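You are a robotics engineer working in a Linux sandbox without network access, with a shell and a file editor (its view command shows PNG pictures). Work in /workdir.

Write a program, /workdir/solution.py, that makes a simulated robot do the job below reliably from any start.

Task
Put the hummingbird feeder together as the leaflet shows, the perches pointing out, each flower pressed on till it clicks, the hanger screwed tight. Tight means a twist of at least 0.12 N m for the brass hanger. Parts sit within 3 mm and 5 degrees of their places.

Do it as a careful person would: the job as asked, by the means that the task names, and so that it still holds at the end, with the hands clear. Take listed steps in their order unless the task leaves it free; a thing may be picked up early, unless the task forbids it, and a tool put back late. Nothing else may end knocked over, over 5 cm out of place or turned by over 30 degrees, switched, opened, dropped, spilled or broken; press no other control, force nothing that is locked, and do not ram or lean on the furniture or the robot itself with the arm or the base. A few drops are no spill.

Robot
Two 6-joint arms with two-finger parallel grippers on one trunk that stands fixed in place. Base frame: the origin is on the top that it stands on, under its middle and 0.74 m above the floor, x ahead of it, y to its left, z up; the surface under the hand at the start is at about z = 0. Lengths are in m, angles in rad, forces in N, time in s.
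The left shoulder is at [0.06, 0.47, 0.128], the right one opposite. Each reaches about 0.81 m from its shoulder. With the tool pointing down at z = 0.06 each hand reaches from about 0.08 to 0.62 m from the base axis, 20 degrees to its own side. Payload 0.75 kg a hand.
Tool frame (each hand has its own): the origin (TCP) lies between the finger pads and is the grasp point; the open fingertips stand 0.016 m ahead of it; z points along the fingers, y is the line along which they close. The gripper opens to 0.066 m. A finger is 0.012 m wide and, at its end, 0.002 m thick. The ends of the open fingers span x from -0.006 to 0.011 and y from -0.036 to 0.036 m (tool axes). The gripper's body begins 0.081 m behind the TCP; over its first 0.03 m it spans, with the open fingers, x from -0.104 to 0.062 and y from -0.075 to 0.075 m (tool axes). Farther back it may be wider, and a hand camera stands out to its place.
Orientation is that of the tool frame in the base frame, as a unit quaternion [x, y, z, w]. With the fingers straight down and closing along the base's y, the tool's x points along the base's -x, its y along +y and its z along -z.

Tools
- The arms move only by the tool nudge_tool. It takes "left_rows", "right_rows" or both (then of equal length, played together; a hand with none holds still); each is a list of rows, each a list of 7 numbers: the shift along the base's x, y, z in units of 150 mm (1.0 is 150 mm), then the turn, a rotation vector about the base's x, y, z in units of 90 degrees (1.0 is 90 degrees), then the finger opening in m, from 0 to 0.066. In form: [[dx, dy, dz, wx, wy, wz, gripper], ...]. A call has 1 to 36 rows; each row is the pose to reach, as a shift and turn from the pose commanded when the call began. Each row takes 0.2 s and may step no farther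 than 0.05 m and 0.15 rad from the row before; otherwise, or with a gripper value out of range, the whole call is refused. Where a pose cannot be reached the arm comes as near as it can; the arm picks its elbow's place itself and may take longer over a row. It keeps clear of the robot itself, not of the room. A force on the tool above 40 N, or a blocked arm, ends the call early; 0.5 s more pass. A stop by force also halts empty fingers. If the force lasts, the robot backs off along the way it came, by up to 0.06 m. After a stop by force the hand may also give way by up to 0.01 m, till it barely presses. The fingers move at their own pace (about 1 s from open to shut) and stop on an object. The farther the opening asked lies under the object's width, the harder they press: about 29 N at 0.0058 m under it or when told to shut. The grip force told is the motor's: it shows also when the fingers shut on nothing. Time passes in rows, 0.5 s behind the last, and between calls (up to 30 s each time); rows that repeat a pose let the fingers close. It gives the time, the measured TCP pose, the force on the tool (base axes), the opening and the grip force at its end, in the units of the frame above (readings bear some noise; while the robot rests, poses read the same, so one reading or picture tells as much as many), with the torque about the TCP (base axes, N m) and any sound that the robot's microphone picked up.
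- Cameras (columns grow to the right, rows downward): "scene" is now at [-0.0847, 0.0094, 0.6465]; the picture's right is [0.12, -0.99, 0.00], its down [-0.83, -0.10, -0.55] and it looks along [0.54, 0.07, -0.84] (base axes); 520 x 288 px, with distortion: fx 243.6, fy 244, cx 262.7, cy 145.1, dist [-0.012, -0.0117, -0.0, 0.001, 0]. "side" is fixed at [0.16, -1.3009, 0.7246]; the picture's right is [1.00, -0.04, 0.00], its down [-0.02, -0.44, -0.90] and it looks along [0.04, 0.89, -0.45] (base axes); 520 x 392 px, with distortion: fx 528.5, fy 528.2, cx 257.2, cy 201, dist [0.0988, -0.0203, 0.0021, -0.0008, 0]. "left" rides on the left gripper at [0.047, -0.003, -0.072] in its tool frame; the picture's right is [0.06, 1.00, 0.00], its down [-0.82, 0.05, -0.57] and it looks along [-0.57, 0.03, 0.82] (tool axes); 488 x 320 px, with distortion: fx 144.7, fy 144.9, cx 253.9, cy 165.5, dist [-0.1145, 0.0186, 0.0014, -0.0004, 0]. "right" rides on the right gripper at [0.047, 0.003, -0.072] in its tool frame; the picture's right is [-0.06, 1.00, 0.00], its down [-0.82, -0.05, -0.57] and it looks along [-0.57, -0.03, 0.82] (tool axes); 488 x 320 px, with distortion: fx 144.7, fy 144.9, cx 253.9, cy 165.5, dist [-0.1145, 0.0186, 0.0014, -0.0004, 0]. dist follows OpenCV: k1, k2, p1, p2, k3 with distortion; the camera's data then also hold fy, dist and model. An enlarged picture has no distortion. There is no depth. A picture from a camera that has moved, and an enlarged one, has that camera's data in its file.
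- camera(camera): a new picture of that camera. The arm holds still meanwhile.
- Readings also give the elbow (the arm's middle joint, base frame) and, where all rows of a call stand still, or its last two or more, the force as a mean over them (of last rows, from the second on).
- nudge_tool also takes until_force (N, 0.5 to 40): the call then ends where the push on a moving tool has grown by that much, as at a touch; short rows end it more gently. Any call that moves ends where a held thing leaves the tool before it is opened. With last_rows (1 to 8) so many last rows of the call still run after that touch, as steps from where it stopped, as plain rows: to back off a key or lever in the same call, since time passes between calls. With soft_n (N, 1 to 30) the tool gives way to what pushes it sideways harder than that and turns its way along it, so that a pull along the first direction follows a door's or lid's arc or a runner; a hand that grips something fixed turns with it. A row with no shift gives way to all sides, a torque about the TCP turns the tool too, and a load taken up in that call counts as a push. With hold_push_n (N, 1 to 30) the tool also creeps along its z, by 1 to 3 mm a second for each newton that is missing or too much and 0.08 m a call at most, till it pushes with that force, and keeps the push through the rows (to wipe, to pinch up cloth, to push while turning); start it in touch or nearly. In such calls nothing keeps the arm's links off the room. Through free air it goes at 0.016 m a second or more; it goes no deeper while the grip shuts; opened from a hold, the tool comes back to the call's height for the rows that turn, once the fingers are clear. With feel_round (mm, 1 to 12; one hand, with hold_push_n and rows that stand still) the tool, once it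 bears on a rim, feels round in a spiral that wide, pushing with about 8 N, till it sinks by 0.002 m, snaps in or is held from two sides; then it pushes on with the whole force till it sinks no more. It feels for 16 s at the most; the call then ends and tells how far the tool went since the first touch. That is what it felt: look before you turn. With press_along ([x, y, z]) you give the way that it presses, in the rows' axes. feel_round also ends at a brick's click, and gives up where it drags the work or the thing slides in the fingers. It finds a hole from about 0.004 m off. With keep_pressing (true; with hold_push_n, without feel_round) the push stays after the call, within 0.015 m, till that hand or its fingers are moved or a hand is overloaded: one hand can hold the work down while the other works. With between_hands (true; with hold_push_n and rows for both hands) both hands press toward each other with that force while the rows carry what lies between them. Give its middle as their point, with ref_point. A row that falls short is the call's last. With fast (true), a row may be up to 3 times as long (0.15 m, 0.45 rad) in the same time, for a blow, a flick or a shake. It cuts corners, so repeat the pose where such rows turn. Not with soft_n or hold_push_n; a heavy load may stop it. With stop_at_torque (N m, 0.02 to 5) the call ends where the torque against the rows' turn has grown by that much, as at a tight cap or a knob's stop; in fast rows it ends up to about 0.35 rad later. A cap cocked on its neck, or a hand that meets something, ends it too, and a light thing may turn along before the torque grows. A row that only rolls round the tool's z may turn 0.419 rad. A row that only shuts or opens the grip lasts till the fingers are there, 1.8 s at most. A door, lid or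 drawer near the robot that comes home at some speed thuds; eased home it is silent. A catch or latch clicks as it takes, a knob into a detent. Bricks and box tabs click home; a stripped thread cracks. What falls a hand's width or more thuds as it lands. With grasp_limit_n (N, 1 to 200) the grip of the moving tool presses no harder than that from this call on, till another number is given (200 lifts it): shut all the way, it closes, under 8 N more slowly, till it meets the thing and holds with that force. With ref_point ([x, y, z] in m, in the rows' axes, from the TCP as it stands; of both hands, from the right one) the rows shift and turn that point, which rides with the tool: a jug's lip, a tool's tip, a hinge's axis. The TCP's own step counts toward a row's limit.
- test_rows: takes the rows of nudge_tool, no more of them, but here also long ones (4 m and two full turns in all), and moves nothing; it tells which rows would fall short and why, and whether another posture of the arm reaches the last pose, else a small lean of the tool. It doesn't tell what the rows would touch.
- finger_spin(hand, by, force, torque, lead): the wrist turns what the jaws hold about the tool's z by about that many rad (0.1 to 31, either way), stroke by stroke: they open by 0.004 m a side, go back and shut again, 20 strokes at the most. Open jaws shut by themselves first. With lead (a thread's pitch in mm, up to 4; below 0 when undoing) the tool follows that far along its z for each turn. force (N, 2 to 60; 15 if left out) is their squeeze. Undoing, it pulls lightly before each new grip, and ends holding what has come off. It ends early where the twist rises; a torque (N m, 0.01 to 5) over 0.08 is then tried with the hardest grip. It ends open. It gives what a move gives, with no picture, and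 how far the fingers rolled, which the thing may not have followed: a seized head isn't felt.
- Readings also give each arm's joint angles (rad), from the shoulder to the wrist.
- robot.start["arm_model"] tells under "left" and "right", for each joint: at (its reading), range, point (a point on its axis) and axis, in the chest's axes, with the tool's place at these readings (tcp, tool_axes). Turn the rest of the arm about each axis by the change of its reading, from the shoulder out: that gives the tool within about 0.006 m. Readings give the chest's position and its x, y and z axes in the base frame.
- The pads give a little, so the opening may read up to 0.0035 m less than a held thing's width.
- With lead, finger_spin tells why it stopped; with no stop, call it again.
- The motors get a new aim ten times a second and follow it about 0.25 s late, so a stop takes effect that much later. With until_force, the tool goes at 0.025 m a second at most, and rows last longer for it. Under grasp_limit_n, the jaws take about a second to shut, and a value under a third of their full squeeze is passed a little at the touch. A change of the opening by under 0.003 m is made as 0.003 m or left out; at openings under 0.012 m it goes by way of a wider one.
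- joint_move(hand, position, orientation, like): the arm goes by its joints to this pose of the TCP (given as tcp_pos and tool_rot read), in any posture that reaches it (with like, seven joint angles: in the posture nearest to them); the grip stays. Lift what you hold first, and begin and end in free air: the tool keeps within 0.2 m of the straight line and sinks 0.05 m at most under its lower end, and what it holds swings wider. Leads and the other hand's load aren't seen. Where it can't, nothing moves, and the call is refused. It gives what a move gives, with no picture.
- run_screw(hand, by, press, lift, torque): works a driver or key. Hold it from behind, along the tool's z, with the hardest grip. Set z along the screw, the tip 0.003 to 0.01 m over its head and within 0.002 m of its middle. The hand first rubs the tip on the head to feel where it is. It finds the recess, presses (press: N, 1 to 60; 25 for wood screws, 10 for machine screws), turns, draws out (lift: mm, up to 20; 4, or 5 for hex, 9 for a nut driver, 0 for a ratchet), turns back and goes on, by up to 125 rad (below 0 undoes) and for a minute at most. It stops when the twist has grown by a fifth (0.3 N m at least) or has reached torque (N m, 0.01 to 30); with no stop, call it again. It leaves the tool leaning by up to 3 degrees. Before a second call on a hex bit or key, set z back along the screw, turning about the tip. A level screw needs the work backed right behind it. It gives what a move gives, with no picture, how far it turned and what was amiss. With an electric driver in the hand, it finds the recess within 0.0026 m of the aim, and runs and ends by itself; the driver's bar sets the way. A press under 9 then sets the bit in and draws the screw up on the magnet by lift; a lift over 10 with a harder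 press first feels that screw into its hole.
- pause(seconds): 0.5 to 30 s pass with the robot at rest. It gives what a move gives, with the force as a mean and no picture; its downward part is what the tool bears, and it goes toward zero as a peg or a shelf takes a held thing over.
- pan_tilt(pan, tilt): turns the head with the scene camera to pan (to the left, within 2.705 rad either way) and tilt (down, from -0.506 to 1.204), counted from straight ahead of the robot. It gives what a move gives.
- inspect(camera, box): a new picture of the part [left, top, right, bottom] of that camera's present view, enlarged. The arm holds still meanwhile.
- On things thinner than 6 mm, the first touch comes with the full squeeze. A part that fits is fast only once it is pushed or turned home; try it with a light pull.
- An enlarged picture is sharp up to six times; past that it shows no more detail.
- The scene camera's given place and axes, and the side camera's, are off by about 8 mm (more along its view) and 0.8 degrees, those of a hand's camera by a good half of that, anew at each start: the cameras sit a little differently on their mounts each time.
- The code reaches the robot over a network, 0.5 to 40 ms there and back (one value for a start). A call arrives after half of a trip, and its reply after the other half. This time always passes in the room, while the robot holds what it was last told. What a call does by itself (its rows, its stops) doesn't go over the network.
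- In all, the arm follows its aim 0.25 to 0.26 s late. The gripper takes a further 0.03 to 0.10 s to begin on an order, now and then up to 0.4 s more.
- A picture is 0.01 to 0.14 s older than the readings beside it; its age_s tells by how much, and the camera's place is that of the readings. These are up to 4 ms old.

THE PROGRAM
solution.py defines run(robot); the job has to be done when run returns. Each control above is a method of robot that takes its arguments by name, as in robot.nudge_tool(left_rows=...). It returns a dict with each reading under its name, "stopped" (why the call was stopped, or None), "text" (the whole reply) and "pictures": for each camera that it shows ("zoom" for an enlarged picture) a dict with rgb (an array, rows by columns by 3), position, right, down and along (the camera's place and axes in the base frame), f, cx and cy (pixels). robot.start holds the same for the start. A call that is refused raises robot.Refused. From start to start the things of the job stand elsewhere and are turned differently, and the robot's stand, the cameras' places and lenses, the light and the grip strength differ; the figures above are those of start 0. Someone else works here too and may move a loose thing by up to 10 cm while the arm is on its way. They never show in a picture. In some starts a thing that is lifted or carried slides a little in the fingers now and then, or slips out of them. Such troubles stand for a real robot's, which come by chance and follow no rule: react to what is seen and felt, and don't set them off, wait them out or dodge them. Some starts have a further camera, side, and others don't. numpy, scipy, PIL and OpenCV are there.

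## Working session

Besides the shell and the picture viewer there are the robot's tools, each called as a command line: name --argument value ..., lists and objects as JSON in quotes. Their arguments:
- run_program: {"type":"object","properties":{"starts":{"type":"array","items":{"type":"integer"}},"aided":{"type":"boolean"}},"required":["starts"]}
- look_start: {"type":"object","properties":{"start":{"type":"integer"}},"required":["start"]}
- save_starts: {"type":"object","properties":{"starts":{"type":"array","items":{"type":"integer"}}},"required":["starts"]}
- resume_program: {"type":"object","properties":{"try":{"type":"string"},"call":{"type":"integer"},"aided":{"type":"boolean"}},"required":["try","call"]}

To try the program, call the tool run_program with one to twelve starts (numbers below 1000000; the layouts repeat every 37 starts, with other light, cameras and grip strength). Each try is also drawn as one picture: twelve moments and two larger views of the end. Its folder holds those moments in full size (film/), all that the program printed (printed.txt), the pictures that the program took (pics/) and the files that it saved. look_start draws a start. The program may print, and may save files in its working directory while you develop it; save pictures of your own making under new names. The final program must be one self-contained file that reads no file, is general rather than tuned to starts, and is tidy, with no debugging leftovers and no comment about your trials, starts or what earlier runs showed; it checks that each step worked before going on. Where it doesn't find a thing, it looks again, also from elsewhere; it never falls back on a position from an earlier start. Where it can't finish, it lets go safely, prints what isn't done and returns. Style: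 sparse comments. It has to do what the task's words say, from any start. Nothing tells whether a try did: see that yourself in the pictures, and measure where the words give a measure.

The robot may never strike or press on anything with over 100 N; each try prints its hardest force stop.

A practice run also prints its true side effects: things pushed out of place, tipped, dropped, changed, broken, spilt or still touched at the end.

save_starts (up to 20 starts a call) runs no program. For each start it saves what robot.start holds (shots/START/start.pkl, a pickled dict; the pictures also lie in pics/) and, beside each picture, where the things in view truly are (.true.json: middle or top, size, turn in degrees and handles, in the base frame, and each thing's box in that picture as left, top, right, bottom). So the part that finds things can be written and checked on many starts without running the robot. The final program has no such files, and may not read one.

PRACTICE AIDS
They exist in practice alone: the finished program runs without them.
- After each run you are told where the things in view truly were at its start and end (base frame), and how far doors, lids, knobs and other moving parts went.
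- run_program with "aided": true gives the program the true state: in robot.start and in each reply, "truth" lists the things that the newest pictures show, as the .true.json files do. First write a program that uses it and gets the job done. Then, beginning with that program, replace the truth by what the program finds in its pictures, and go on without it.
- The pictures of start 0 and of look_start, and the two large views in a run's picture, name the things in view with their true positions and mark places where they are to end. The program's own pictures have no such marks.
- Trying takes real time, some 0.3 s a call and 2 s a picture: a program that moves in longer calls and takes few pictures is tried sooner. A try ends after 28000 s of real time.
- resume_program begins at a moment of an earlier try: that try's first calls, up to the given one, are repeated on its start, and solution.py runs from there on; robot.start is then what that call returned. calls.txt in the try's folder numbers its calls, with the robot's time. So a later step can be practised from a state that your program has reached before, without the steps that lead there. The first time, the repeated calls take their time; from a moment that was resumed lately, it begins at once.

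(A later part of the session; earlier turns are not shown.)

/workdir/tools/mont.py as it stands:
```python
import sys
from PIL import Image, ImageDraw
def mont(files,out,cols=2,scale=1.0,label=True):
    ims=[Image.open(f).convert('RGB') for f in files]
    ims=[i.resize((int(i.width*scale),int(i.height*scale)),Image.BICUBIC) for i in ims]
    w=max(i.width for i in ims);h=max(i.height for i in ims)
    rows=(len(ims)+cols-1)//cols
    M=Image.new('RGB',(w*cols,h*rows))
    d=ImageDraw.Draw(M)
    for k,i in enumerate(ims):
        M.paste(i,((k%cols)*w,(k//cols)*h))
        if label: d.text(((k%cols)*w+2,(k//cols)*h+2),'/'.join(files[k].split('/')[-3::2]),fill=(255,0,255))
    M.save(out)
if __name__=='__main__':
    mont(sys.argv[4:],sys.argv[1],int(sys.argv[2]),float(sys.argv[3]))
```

View /workdir/scratch/a.png

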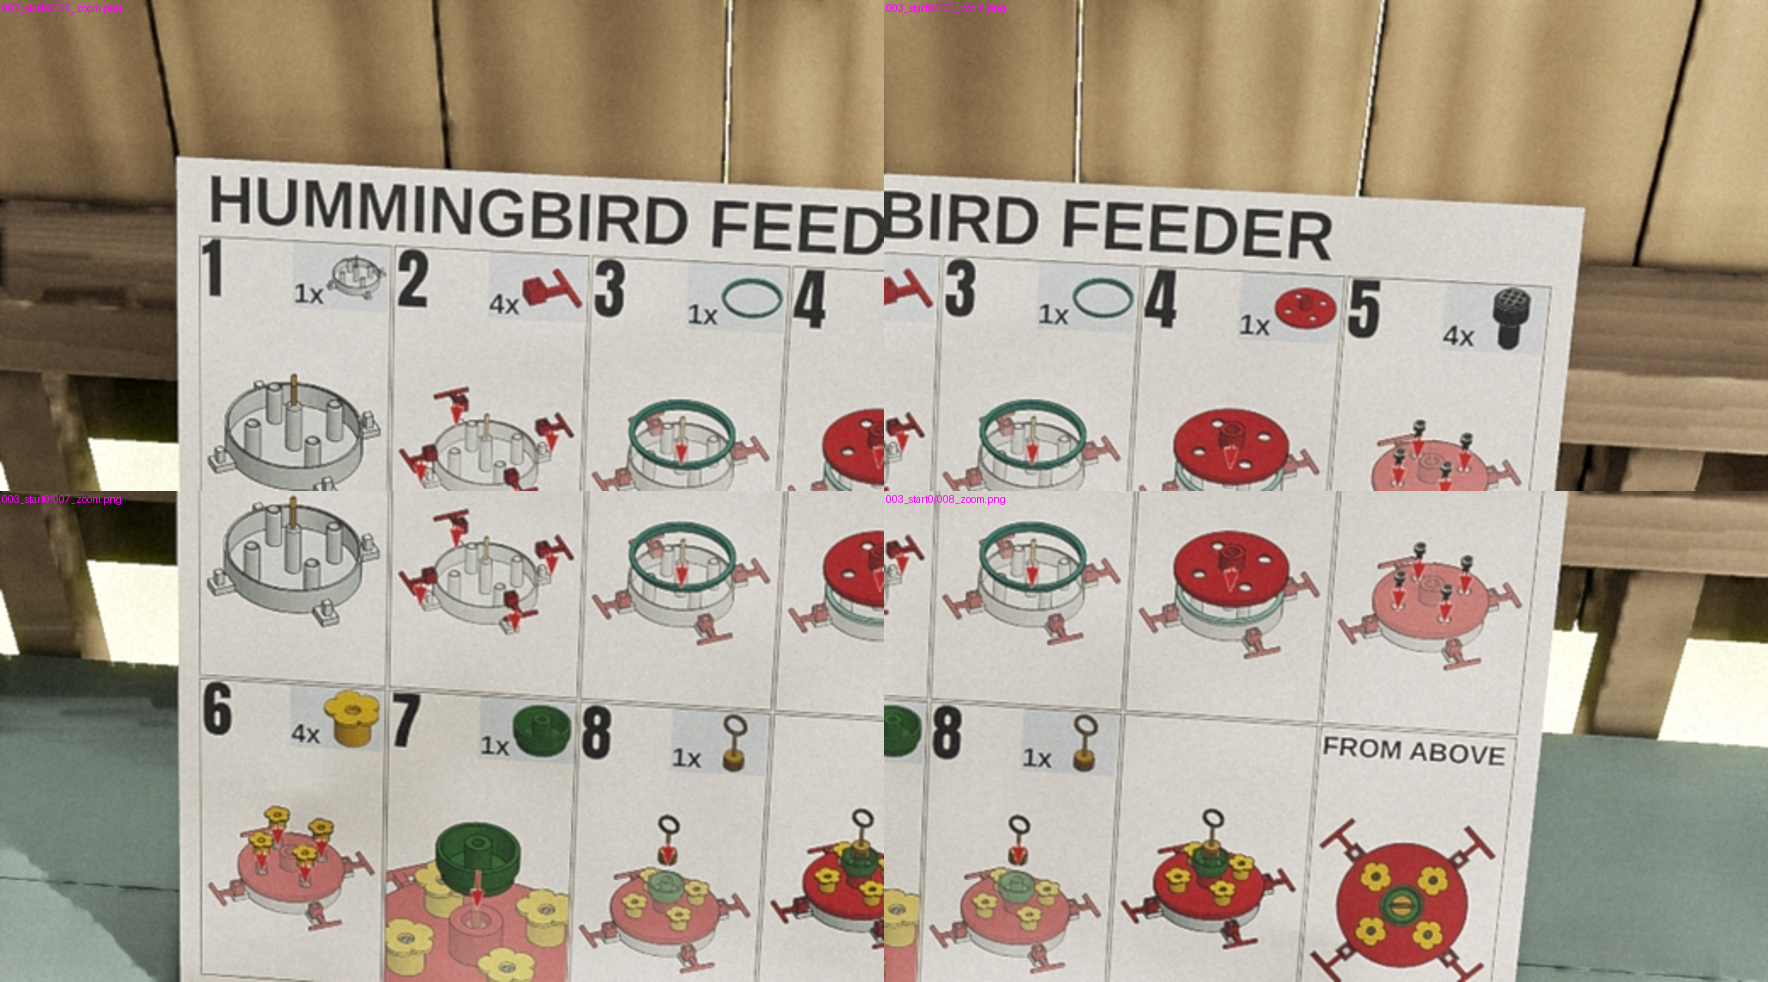

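View /workdir/scratch/b.png

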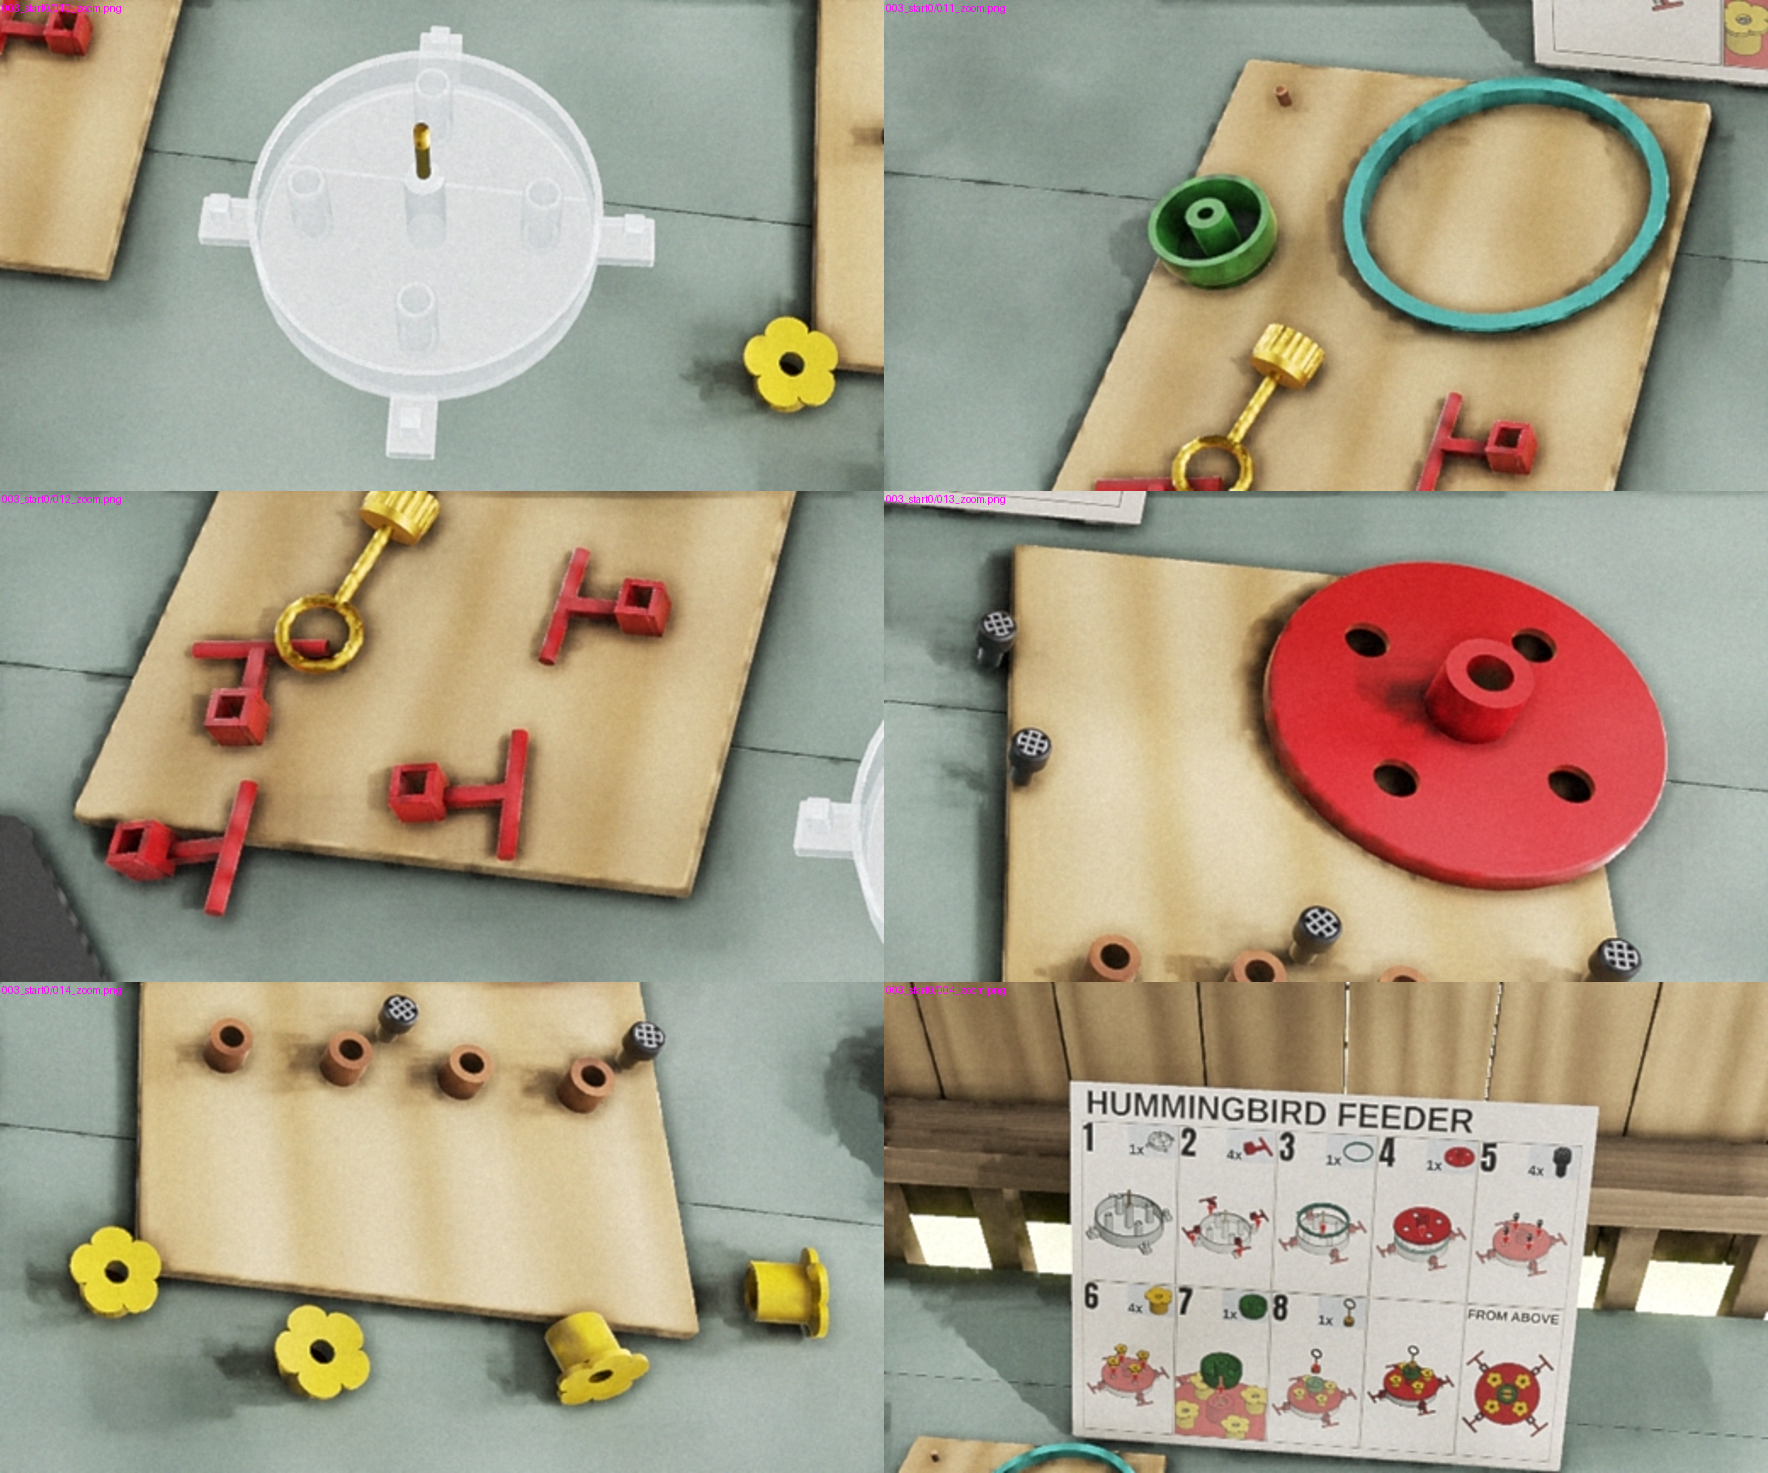

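View /workdir/scratch/c.png

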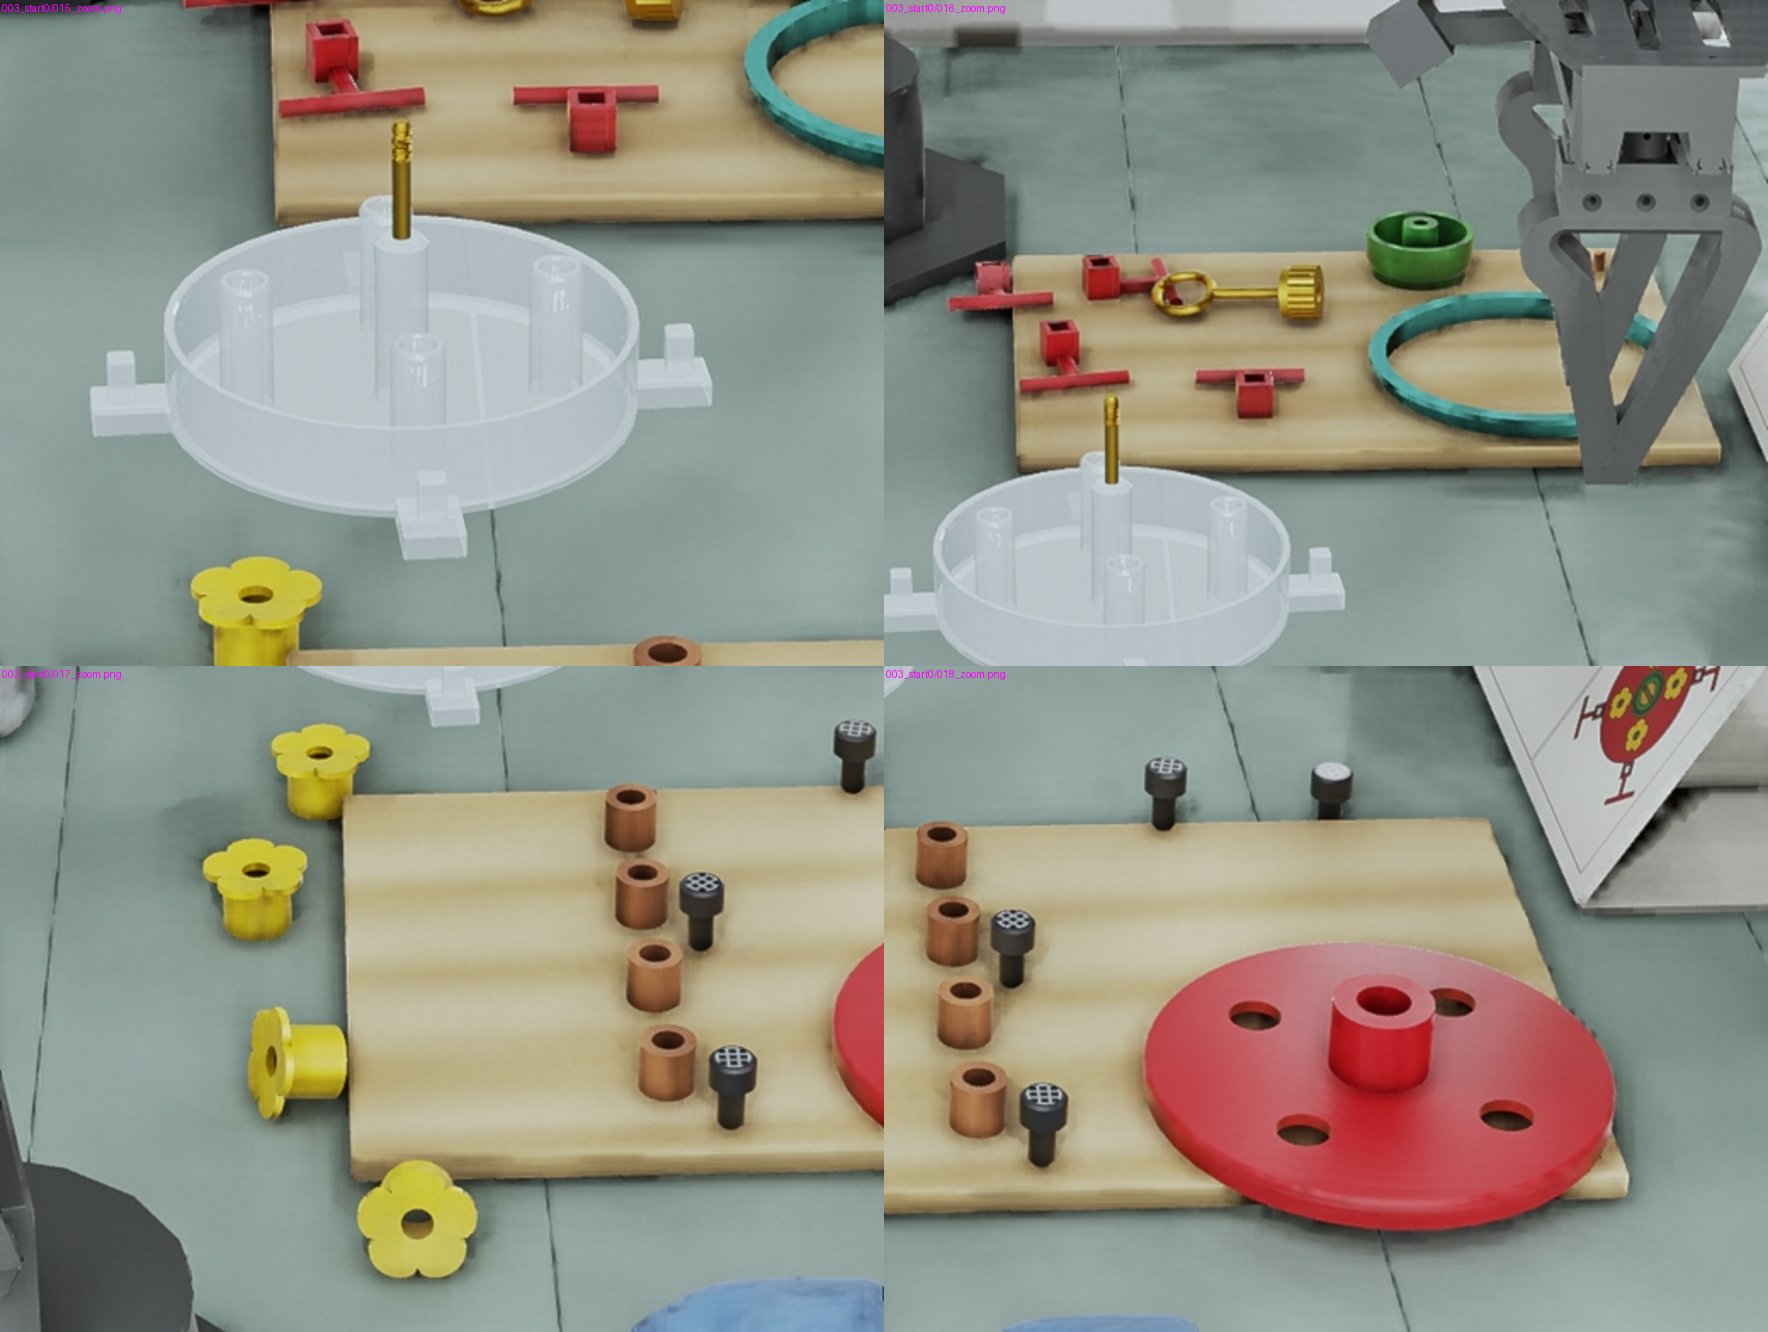

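```bash
cd /workdir; cat > tools/truth.py <<'EOF'
import json,glob
def things(s):
    out=[]
    for f in glob.glob(f'/workdir/shots/{s}/pics/*.true.json'):
        for t in json.load(open(f))['things']:
            if not any(o['name']==t['name'] and o['centre']==t['centre'] for o in out): out.append(t)
    return sorted(out,key=lambda t:t['name'])
if __name__=='__main__':
    for s in range(20):
        T=things(s)
        print(s,len(glob.glob(f'/workdir/shots/{s}/pics/*.true.json')),end=': ')
        for t in T:
            c=t['centre']
            print(f"{t['name'].split()[-1][:4]}({c[0]*1000:.0f},{c[1]*1000:.0f},{c[2]*1000:.0f}|{t['yaw']:.0f},{t['tilt']})",end=' ')
        print()
    S={}
    for s in range(20):
        for t in things(s): S.setdefault(t['name'],set()).add(tuple(t['size']))
    print(S)
EOF
python3 tools/truth.py; python3 tools/mont.py scratch/a.png 4 0.95 shots/{0..19}/pics/000_scene.png
```

```text
0 4: moat(355,382,23|-90,0) gask(391,264,15|-90,0) guar(347,-94,23|-14,0) guar(409,-82,13|-71,0) guar(283,-195,23|-50,0) guar(283,-297,23|88,0) cove(394,-262,27|5,0) flow(157,-80,11|173,0) flow(135,-159,11|-98,0) flow(150,-263,14|-83,77) flow(184,-343,14|8,77) perc(188,275,18|-79,0) perc(157,366,13|-83,15) perc(268,243,18|90,0) perc(219,363,18|8,0) basi(201,66,47|49,0) 
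1 4: moat(355,432,23|-90,0) gask(391,314,15|-90,0) guar(463,-132,23|164,0) guar(236,-107,23|102,0) guar(271,-137,23|82,5) guar(396,-23,13|-23,0) cove(386,-254,27|172,0) flow(96,-17,11|113,0) flow(136,-59,14|-108,77) flow(248,-290,14|7,77) flow(114,-248,11|178,0) perc(160,312,17|-167,25) perc(193,383,18|90,0) perc(268,293,18|90,0) perc(273,449,18|161,0) basi(256,94,47|124,0) 
2 4: moat(373,452,23|34,0) gask(391,314,15|-90,0) guar(249,-84,23|-170,0) guar(415,-26,13|110,0) guar(241,-41,23|-75,0) guar(387,-107,23|125,0) cove(430,-236,25|-154,5) flow(108,-3,11|46,0) flow(125,-97,11|4,0) flow(138,-213,11|-128,0) flow(205,-256,21|-146,0) perc(156,281,16|124,16) perc(195,430,18|69,0) perc(280,346,18|-161,0) perc(303,432,18|6,0) basi(226,91,47|-85,0) 
3 4: moat(349,349,23|12,0) gask(391,214,15|-90,0) guar(336,-132,13|-81,0) guar(238,-186,23|-6,0) guar(387,-348,23|30,0) guar(285,-296,23|92,0) cove(380,-250,27|-90,0) flow(119,-198,11|95,0) flow(197,-159,21|80,0) flow(187,-329,21|127,0) flow(170,-387,11|-99,0) perc(193,193,18|90,0) perc(193,265,18|102,0) perc(276,209,18|54,0) perc(158,348,16|-179,28) basi(250,0,47|-47,0) 
4 4: moat(239,397,23|89,0) gask(391,264,15|-90,0) guar(392,-148,23|-11,0) guar(443,-82,13|-151,0) guar(327,-259,23|-6,0) guar(294,-113,23|123,0) cove(440,-270,25|15,5) flow(131,-105,11|-14,0) flow(229,-168,21|115,0) flow(117,-340,11|-20,0) flow(224,-264,21|8,0) perc(154,272,13|-63,15) perc(154,353,15|-33,20) perc(261,322,18|175,0) perc(243,175,14|126,16) basi(293,32,47|55,0) 
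5 4: moat(355,332,23|-90,0) gask(391,214,15|-90,0) guar(241,-168,23|24,0) guar(338,-135,13|152,0) guar(397,-133,13|126,0) guar(291,-155,23|-37,0) cove(442,-320,25|176,5) flow(211,-225,21|-141,0) flow(122,-95,11|-64,0) flow(137,-273,11|110,0) flow(152,-359,11|9,0) perc(174,192,18|73,0) perc(193,283,18|90,0) perc(208,353,18|149,0) perc(243,181,18|-97,0) basi(326,-6,47|7,0) 
6 4: moat(273,209,23|-64,0) gask(391,214,15|-90,0) guar(270,-193,23|-104,0) guar(314,-186,23|58,0) guar(391,-184,23|-112,0) guar(350,-199,23|23,0) cove(378,-318,27|-17,0) flow(200,-194,21|3,0) flow(144,-174,11|139,0) flow(106,-301,11|-34,0) flow(216,-351,21|158,0) perc(199,224,18|-103,0) perc(167,324,18|168,0) perc(241,125,13|134,15) perc(305,343,18|-159,0) basi(313,-25,47|149,0) 
7 4: moat(355,432,23|-90,0) gask(391,314,15|-90,0) guar(353,-31,13|-116,0) guar(421,-13,13|119,0) guar(393,-247,23|82,0) guar(265,-225,24|-90,0) cove(380,-150,27|-90,0) flow(134,-92,14|112,77) flow(96,-95,11|1,0) flow(140,-264,11|-107,0) flow(226,-285,11|37,0) perc(165,280,18|128,0) perc(222,444,18|83,0) perc(174,359,18|-173,0) perc(248,361,18|116,0) basi(215,97,47|46,0) 
8 4: moat(386,401,23|-95,0) gask(391,264,15|-90,0) guar(372,-93,23|121,0) guar(302,-301,23|1,0) guar(393,-298,23|69,0) guar(265,-303,23|-21,0) cove(380,-200,27|-90,0) flow(145,-73,14|-125,77) flow(130,-145,11|1,0) flow(111,-329,11|-175,0) flow(230,-217,21|-164,0) perc(193,243,18|90,0) perc(149,317,13|-120,16) perc(278,254,18|12,0) perc(265,387,18|124,0) basi(303,28,47|167,0) 
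9 4: moat(355,432,23|-90,0) gask(391,314,15|-90,0) guar(311,-255,23|-162,0) guar(261,-91,23|39,0) guar(400,-52,23|142,0) guar(265,-225,24|-90,0) cove(380,-150,27|-90,0) flow(122,-84,11|-18,0) flow(197,50,11|38,0) flow(144,-261,11|33,0) flow(223,-143,21|-33,0) perc(193,293,18|90,0) perc(191,406,18|170,0) perc(267,296,18|-81,0) perc(468,436,17|-55,19) basi(349,120,47|-139,0) 
10 4: moat(355,382,23|-90,0) gask(391,264,15|-90,0) guar(381,-105,23|-81,0) guar(423,-76,13|17,0) guar(318,-303,23|14,0) guar(345,-81,7|1,78) cove(374,-206,27|-89,0) flow(138,-179,14|147,77) flow(150,-24,11|-14,0) flow(116,-271,11|38,0) flow(212,-243,21|-79,0) perc(176,260,18|142,0) perc(193,333,18|90,0) perc(250,278,18|88,0) perc(259,367,18|-108,0) basi(279,20,47|-95,0) 
11 4: moat(283,354,23|-84,0) gask(391,214,15|-90,0) guar(240,-161,23|110,0) guar(257,-127,13|134,0) guar(307,-350,23|72,0) guar(336,-108,13|146,180) cove(380,-250,27|-90,0) flow(125,-186,11|160,0) flow(101,-122,11|-71,0) flow(173,-273,21|-104,0) flow(105,-260,11|92,0) perc(171,189,18|-151,0) perc(210,354,18|12,0) perc(268,193,18|90,0) perc(228,275,18|179,0) basi(312,2,47|175,0) 
12 4: moat(341,340,23|80,0) gask(391,214,15|-90,0) guar(284,-326,23|89,0) guar(401,-151,23|73,0) guar(283,-244,23|156,0) guar(363,-132,13|-48,0) cove(380,-250,27|-90,0) flow(129,-149,11|52,0) flow(132,-209,11|-14,0) flow(141,-337,11|-5,0) flow(231,-296,21|21,0) perc(267,200,18|-172,0) perc(176,195,18|-47,0) perc(258,127,14|-67,22) perc(193,292,18|-147,0) basi(299,-12,47|-79,0) 
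13 4: moat(273,452,23|-72,0) gask(391,314,15|-90,0) guar(276,-51,23|67,0) guar(400,-34,13|-83,0) guar(476,-134,13|111,0) guar(263,-243,23|-123,0) cove(380,-150,27|-90,0) flow(145,10,11|89,0) flow(223,-21,11|134,0) flow(119,-136,11|115,0) flow(114,-220,11|81,0) perc(193,293,18|90,0) perc(204,437,18|4,0) perc(264,311,18|81,0) perc(268,383,18|90,0) basi(314,118,47|156,0) 
14 4: moat(375,352,23|16,0) gask(391,214,15|-90,0) guar(301,-349,23|-175,0) guar(242,-181,23|-64,0) guar(374,-144,23|-137,0) guar(431,-141,23|-102,0) cove(430,-304,26|91,5) flow(228,-124,11|-125,0) flow(153,-137,11|28,0) flow(99,-260,11|81,0) flow(138,-352,11|41,0) perc(160,181,17|49,28) perc(166,324,18|-165,0) perc(268,193,18|90,0) perc(268,283,18|90,0) basi(210,25,47|159,0) 
15 4: moat(282,402,23|-24,0) gask(391,264,15|-90,0) guar(362,-302,23|-110,0) guar(282,-142,23|144,0) guar(477,-212,13|101,0) guar(315,-301,23|-157,0) cove(380,-200,27|-90,0) flow(186,-57,11|-124,0) flow(191,-126,21|-110,0) flow(145,-305,14|111,77) flow(127,-206,11|54,0) perc(165,279,18|140,0) perc(158,352,15|71,33) perc(240,271,18|13,0) perc(380,376,18|77,0) basi(240,69,47|97,0) 
16 4: moat(398,347,23|121,0) gask(391,214,15|-90,0) guar(353,-189,23|143,0) guar(421,-190,23|-154,0) guar(265,-275,24|-90,0) guar(303,-145,23|78,0) cove(453,-314,24|82,6) flow(141,-186,14|-79,77) flow(101,-199,11|113,0) flow(119,-326,11|102,0) flow(177,-380,11|96,0) perc(179,353,18|-145,0) perc(189,213,18|-67,0) perc(268,193,18|90,0) perc(284,338,18|88,0) basi(291,3,47|171,0) 
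17 4: moat(387,332,23|154,0) gask(391,214,15|-90,0) guar(408,-194,23|-4,0) guar(294,-428,6|-127,78) guar(398,-126,13|145,0) guar(275,-124,6|-178,78) cove(450,-309,25|-179,6) flow(161,-127,14|-158,77) flow(229,-111,11|-32,0) flow(135,-246,11|0,0) flow(134,-341,14|94,77) perc(151,188,14|-134,21) perc(275,258,18|-104,0) perc(194,355,18|97,0) perc(258,126,12|-170,16) basi(244,8,47|85,0) 
18 4: moat(355,382,23|-90,0) gask(391,264,15|-90,0) guar(280,-75,6|79,78) guar(386,-129,23|-72,0) guar(327,-83,13|-57,0) guar(384,-98,23|82,0) cove(442,-275,25|26,5) flow(167,-30,11|95,0) flow(131,-122,11|-94,0) flow(135,-265,11|112,0) flow(197,-193,21|-62,0) perc(193,243,18|90,0) perc(157,354,15|-164,27) perc(268,243,18|90,0) perc(268,333,18|90,0) basi(312,44,47|42,0) 
19 4: moat(274,363,23|119,0) gask(391,264,15|-90,0) guar(352,-155,23|153,0) guar(239,-163,23|96,0) guar(320,-150,23|-150,0) guar(328,-83,13|-161,0) cove(392,-256,27|179,0) flow(108,-23,11|-171,0) flow(176,-125,21|-30,0) flow(114,-241,11|-123,0) flow(175,-196,21|-174,0) perc(193,243,18|90,0) perc(375,381,18|8,0) perc(273,248,18|-66,0) perc(231,178,14|106,19) basi(304,41,47|-131,0) 
{'ant moat': {(0.05, 0.05, 0.025)}, 'basin gasket': {(0.14, 0.14, 0.01)}, 'bee guard': {(0.015, 0.015, 0.025)}, 'feeder cover': {(0.149, 0.149, 0.034)}, 'feeder flower': {(0.034, 0.032, 0.022)}, 'feeder perch': {(0.042, 0.048, 0.016)}, 'nectar basin': {(0.143, 0.143, 0.094)}}
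```

View /workdir/scratch/a.png

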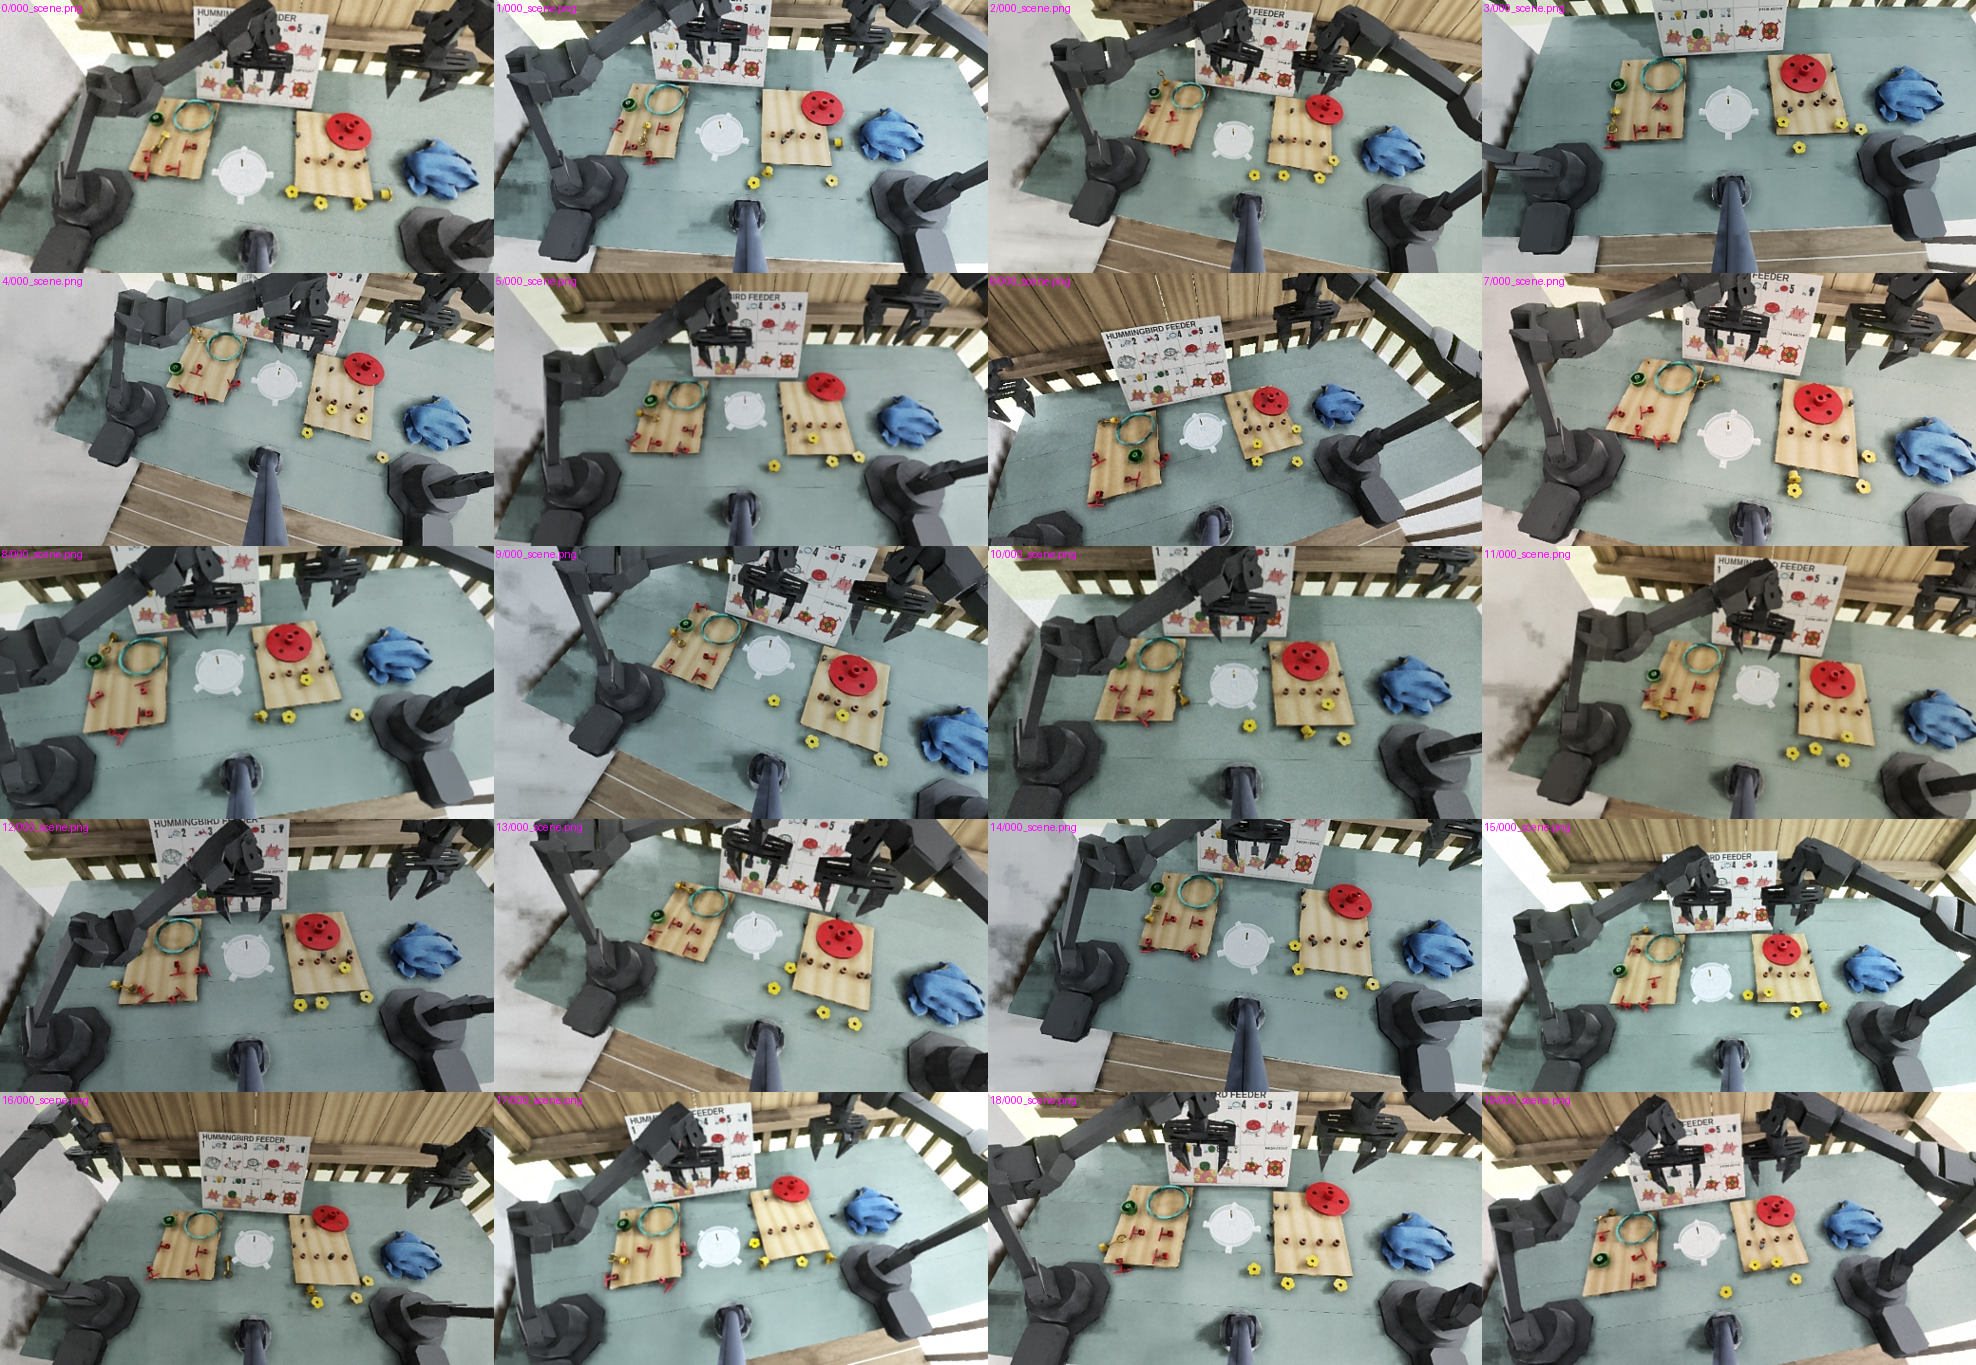

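```bash
cd /workdir; cat > solution.py <<'EOF'
import numpy as np, pickle, os, time
from scipy.spatial.transform import Rotation as Rot
LOG=[]
def run(robot):
    print(os.getcwd())
    t0=time.time()
    cmd={}
    for h in ('left','right'):
        cmd[h]=(np.array(robot.start[h+'_tcp_pos']),Rot.from_quat(robot.start[h+'_tool_rot']))
    def go(h,p,R,g=0.066,tag='',hold=0):
        p0,R0=cmd[h]; d=np.array(p)-p0; w=(R*R0.inv()).as_rotvec()
        n=int(max(1,np.ceil(np.linalg.norm(d)/0.03),np.ceil(np.linalg.norm(w)/0.14)))
        rows=[list(d*(i+1)/n/0.15)+list(w*(i+1)/n/(np.pi/2))+[g] for i in range(n)]
        rows+= [rows[-1]]*hold
        r=robot.nudge_tool(**{h+'_rows':rows}); cmd[h]=(np.array(p),R)
        LOG.append(dict(tag=tag,h=h,cmd=(np.array(p),R.as_quat()),r=r))
        if r['stopped']: print(tag,r['text'])
        return r
    def pic(h,box=None,tag=''):
        r=robot.camera(camera=h) if box is None else robot.inspect(camera=h,box=box)
        LOG.append(dict(tag=tag,h=h,pic=True,r=r,box=box)); return r
    down=Rot.from_quat([0,1,0,0])
    def yaw(a): return Rot.from_euler('z',a,degrees=True)*down
    go('right',[0.3,-0.4,0.3],down)
    B=np.array([0.201,0.066,0])
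    p=B+[-0.0,0,0.15]
    go('left',p,down)
    r=pic('left'); print(r['text'])
    for ax in range(3):
        for s in [0.5]*8+[-0.5]*16+[0.5]*8:
            p=p.copy(); p[ax]+=s*0.002
            r=go('left',p,down,tag=f'step{ax}')
    print('steps',time.time()-t0)
    for g in (0.066,0.04,0.02,0.0):
        go('left',p,down,g=g,hold=4)
        pic('left',tag=f'g{g}')
    pic('left',[213,138,295,192],tag='tips')
    pic('side',[170,60,340,190],tag='gripper')
    print('pics',time.time()-t0)
    for a in (0,90,180,-90):
        R=yaw(a+4)
        x=R.apply([1,0,0])
        go('left',B+[0,0,0.16],R,g=0.066)
        go('left',B+x*0.085+[0,0,0.07],R,g=0.066,hold=2,tag='view')
        pic('left',tag='basin')
        pic('left',[132,20,376,180],tag='basin2')
        pic('left',[204,90,304,156],tag='lug')
        go('left',B+x*0.085+[0,0,0.16],R)
        if a==180: go('left',B+[0,0,0.16],yaw(60))
    print('end',time.time()-t0)
    pickle.dump((robot.start,LOG),open('log.pkl','wb'))
EOF
```

```text
(no output)
```

run_program --starts '[0]'

```text
start 0: the program ran to its end; ended at 103 s after 134 calls; force stops 0; side effects: none; picture: runs/004_start0/film.png
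truly, at the start (base frame, m): nectar basin middle [0.201, 0.066, 0.047], turned 49.0 degrees; feeder perch middle [0.188, 0.275, 0.018], turned -79.0 degrees; feeder perch middle [0.157, 0.366, 0.013], turned -83.0 degrees; feeder perch middle [0.268, 0.243, 0.018], turned 90.0 degrees; feeder perch middle [0.219, 0.363, 0.018], turned 8.0 degrees; basin gasket middle [0.391, 0.264, 0.015], turned -90.0 degrees; feeder cover middle [0.394, -0.262, 0.027], turned 5.0 degrees; bee guard middle [0.347, -0.094, 0.023], turned -14.0 degrees; bee guard middle [0.409, -0.082, 0.013], turned -71.0 degrees; bee guard middle [0.283, -0.195, 0.023], turned -50.0 degrees; bee guard middle [0.283, -0.297, 0.023], turned 88.0 degrees; ant moat middle [0.355, 0.382, 0.023], turned -90.0 degrees; feeder flower middle [0.157, -0.08, 0.011], turned 173.0 degrees; feeder flower middle [0.135, -0.159, 0.011], turned -98.0 degrees; feeder flower middle [0.15, -0.263, 0.014], turned -83.0 degrees; feeder flower middle [0.184, -0.343, 0.014], turned 8.0 degrees
truly, at the end (base frame, m): nectar basin middle [0.201, 0.066, 0.047], turned 49.0 degrees; feeder perch middle [0.188, 0.275, 0.018], turned -79.0 degrees; feeder perch middle [0.157, 0.366, 0.013], turned -83.0 degrees; feeder perch middle [0.268, 0.243, 0.018], turned 90.0 degrees; feeder perch middle [0.219, 0.363, 0.018], turned 8.0 degrees; basin gasket middle [0.391, 0.264, 0.015], turned -90.0 degrees; feeder cover middle [0.394, -0.262, 0.027], turned 5.0 degrees; bee guard middle [0.347, -0.094, 0.023], turned -14.0 degrees; bee guard middle [0.409, -0.082, 0.013], turned -71.0 degrees; bee guard middle [0.283, -0.195, 0.023], turned -50.0 degrees; bee guard middle [0.283, -0.297, 0.023], turned 88.0 degrees; ant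 moat middle [0.355, 0.382, 0.023], turned -90.0 degrees; feeder flower middle [0.157, -0.08, 0.011], turned 173.0 degrees; feeder flower middle [0.135, -0.159, 0.011], turned -98.0 degrees; feeder flower middle [0.15, -0.263, 0.014], turned -83.0 degrees; feeder flower middle [0.184, -0.343, 0.014], turned 8.0 degrees
/workdir/runs/004_start0
taken
steps 47.29449152946472
pics 53.69057083129883
end 73.19837260246277
```

```bash
ls /workdir/runs/*
```

```text
/workdir/runs/002_start1:
pics

/workdir/runs/003_start0:
calls.txt
film
film.png
pics
printed.txt
solution.py

/workdir/runs/004_start0:
calls.txt
film
film.png
log.pkl
pics
printed.txt
solution.py
```

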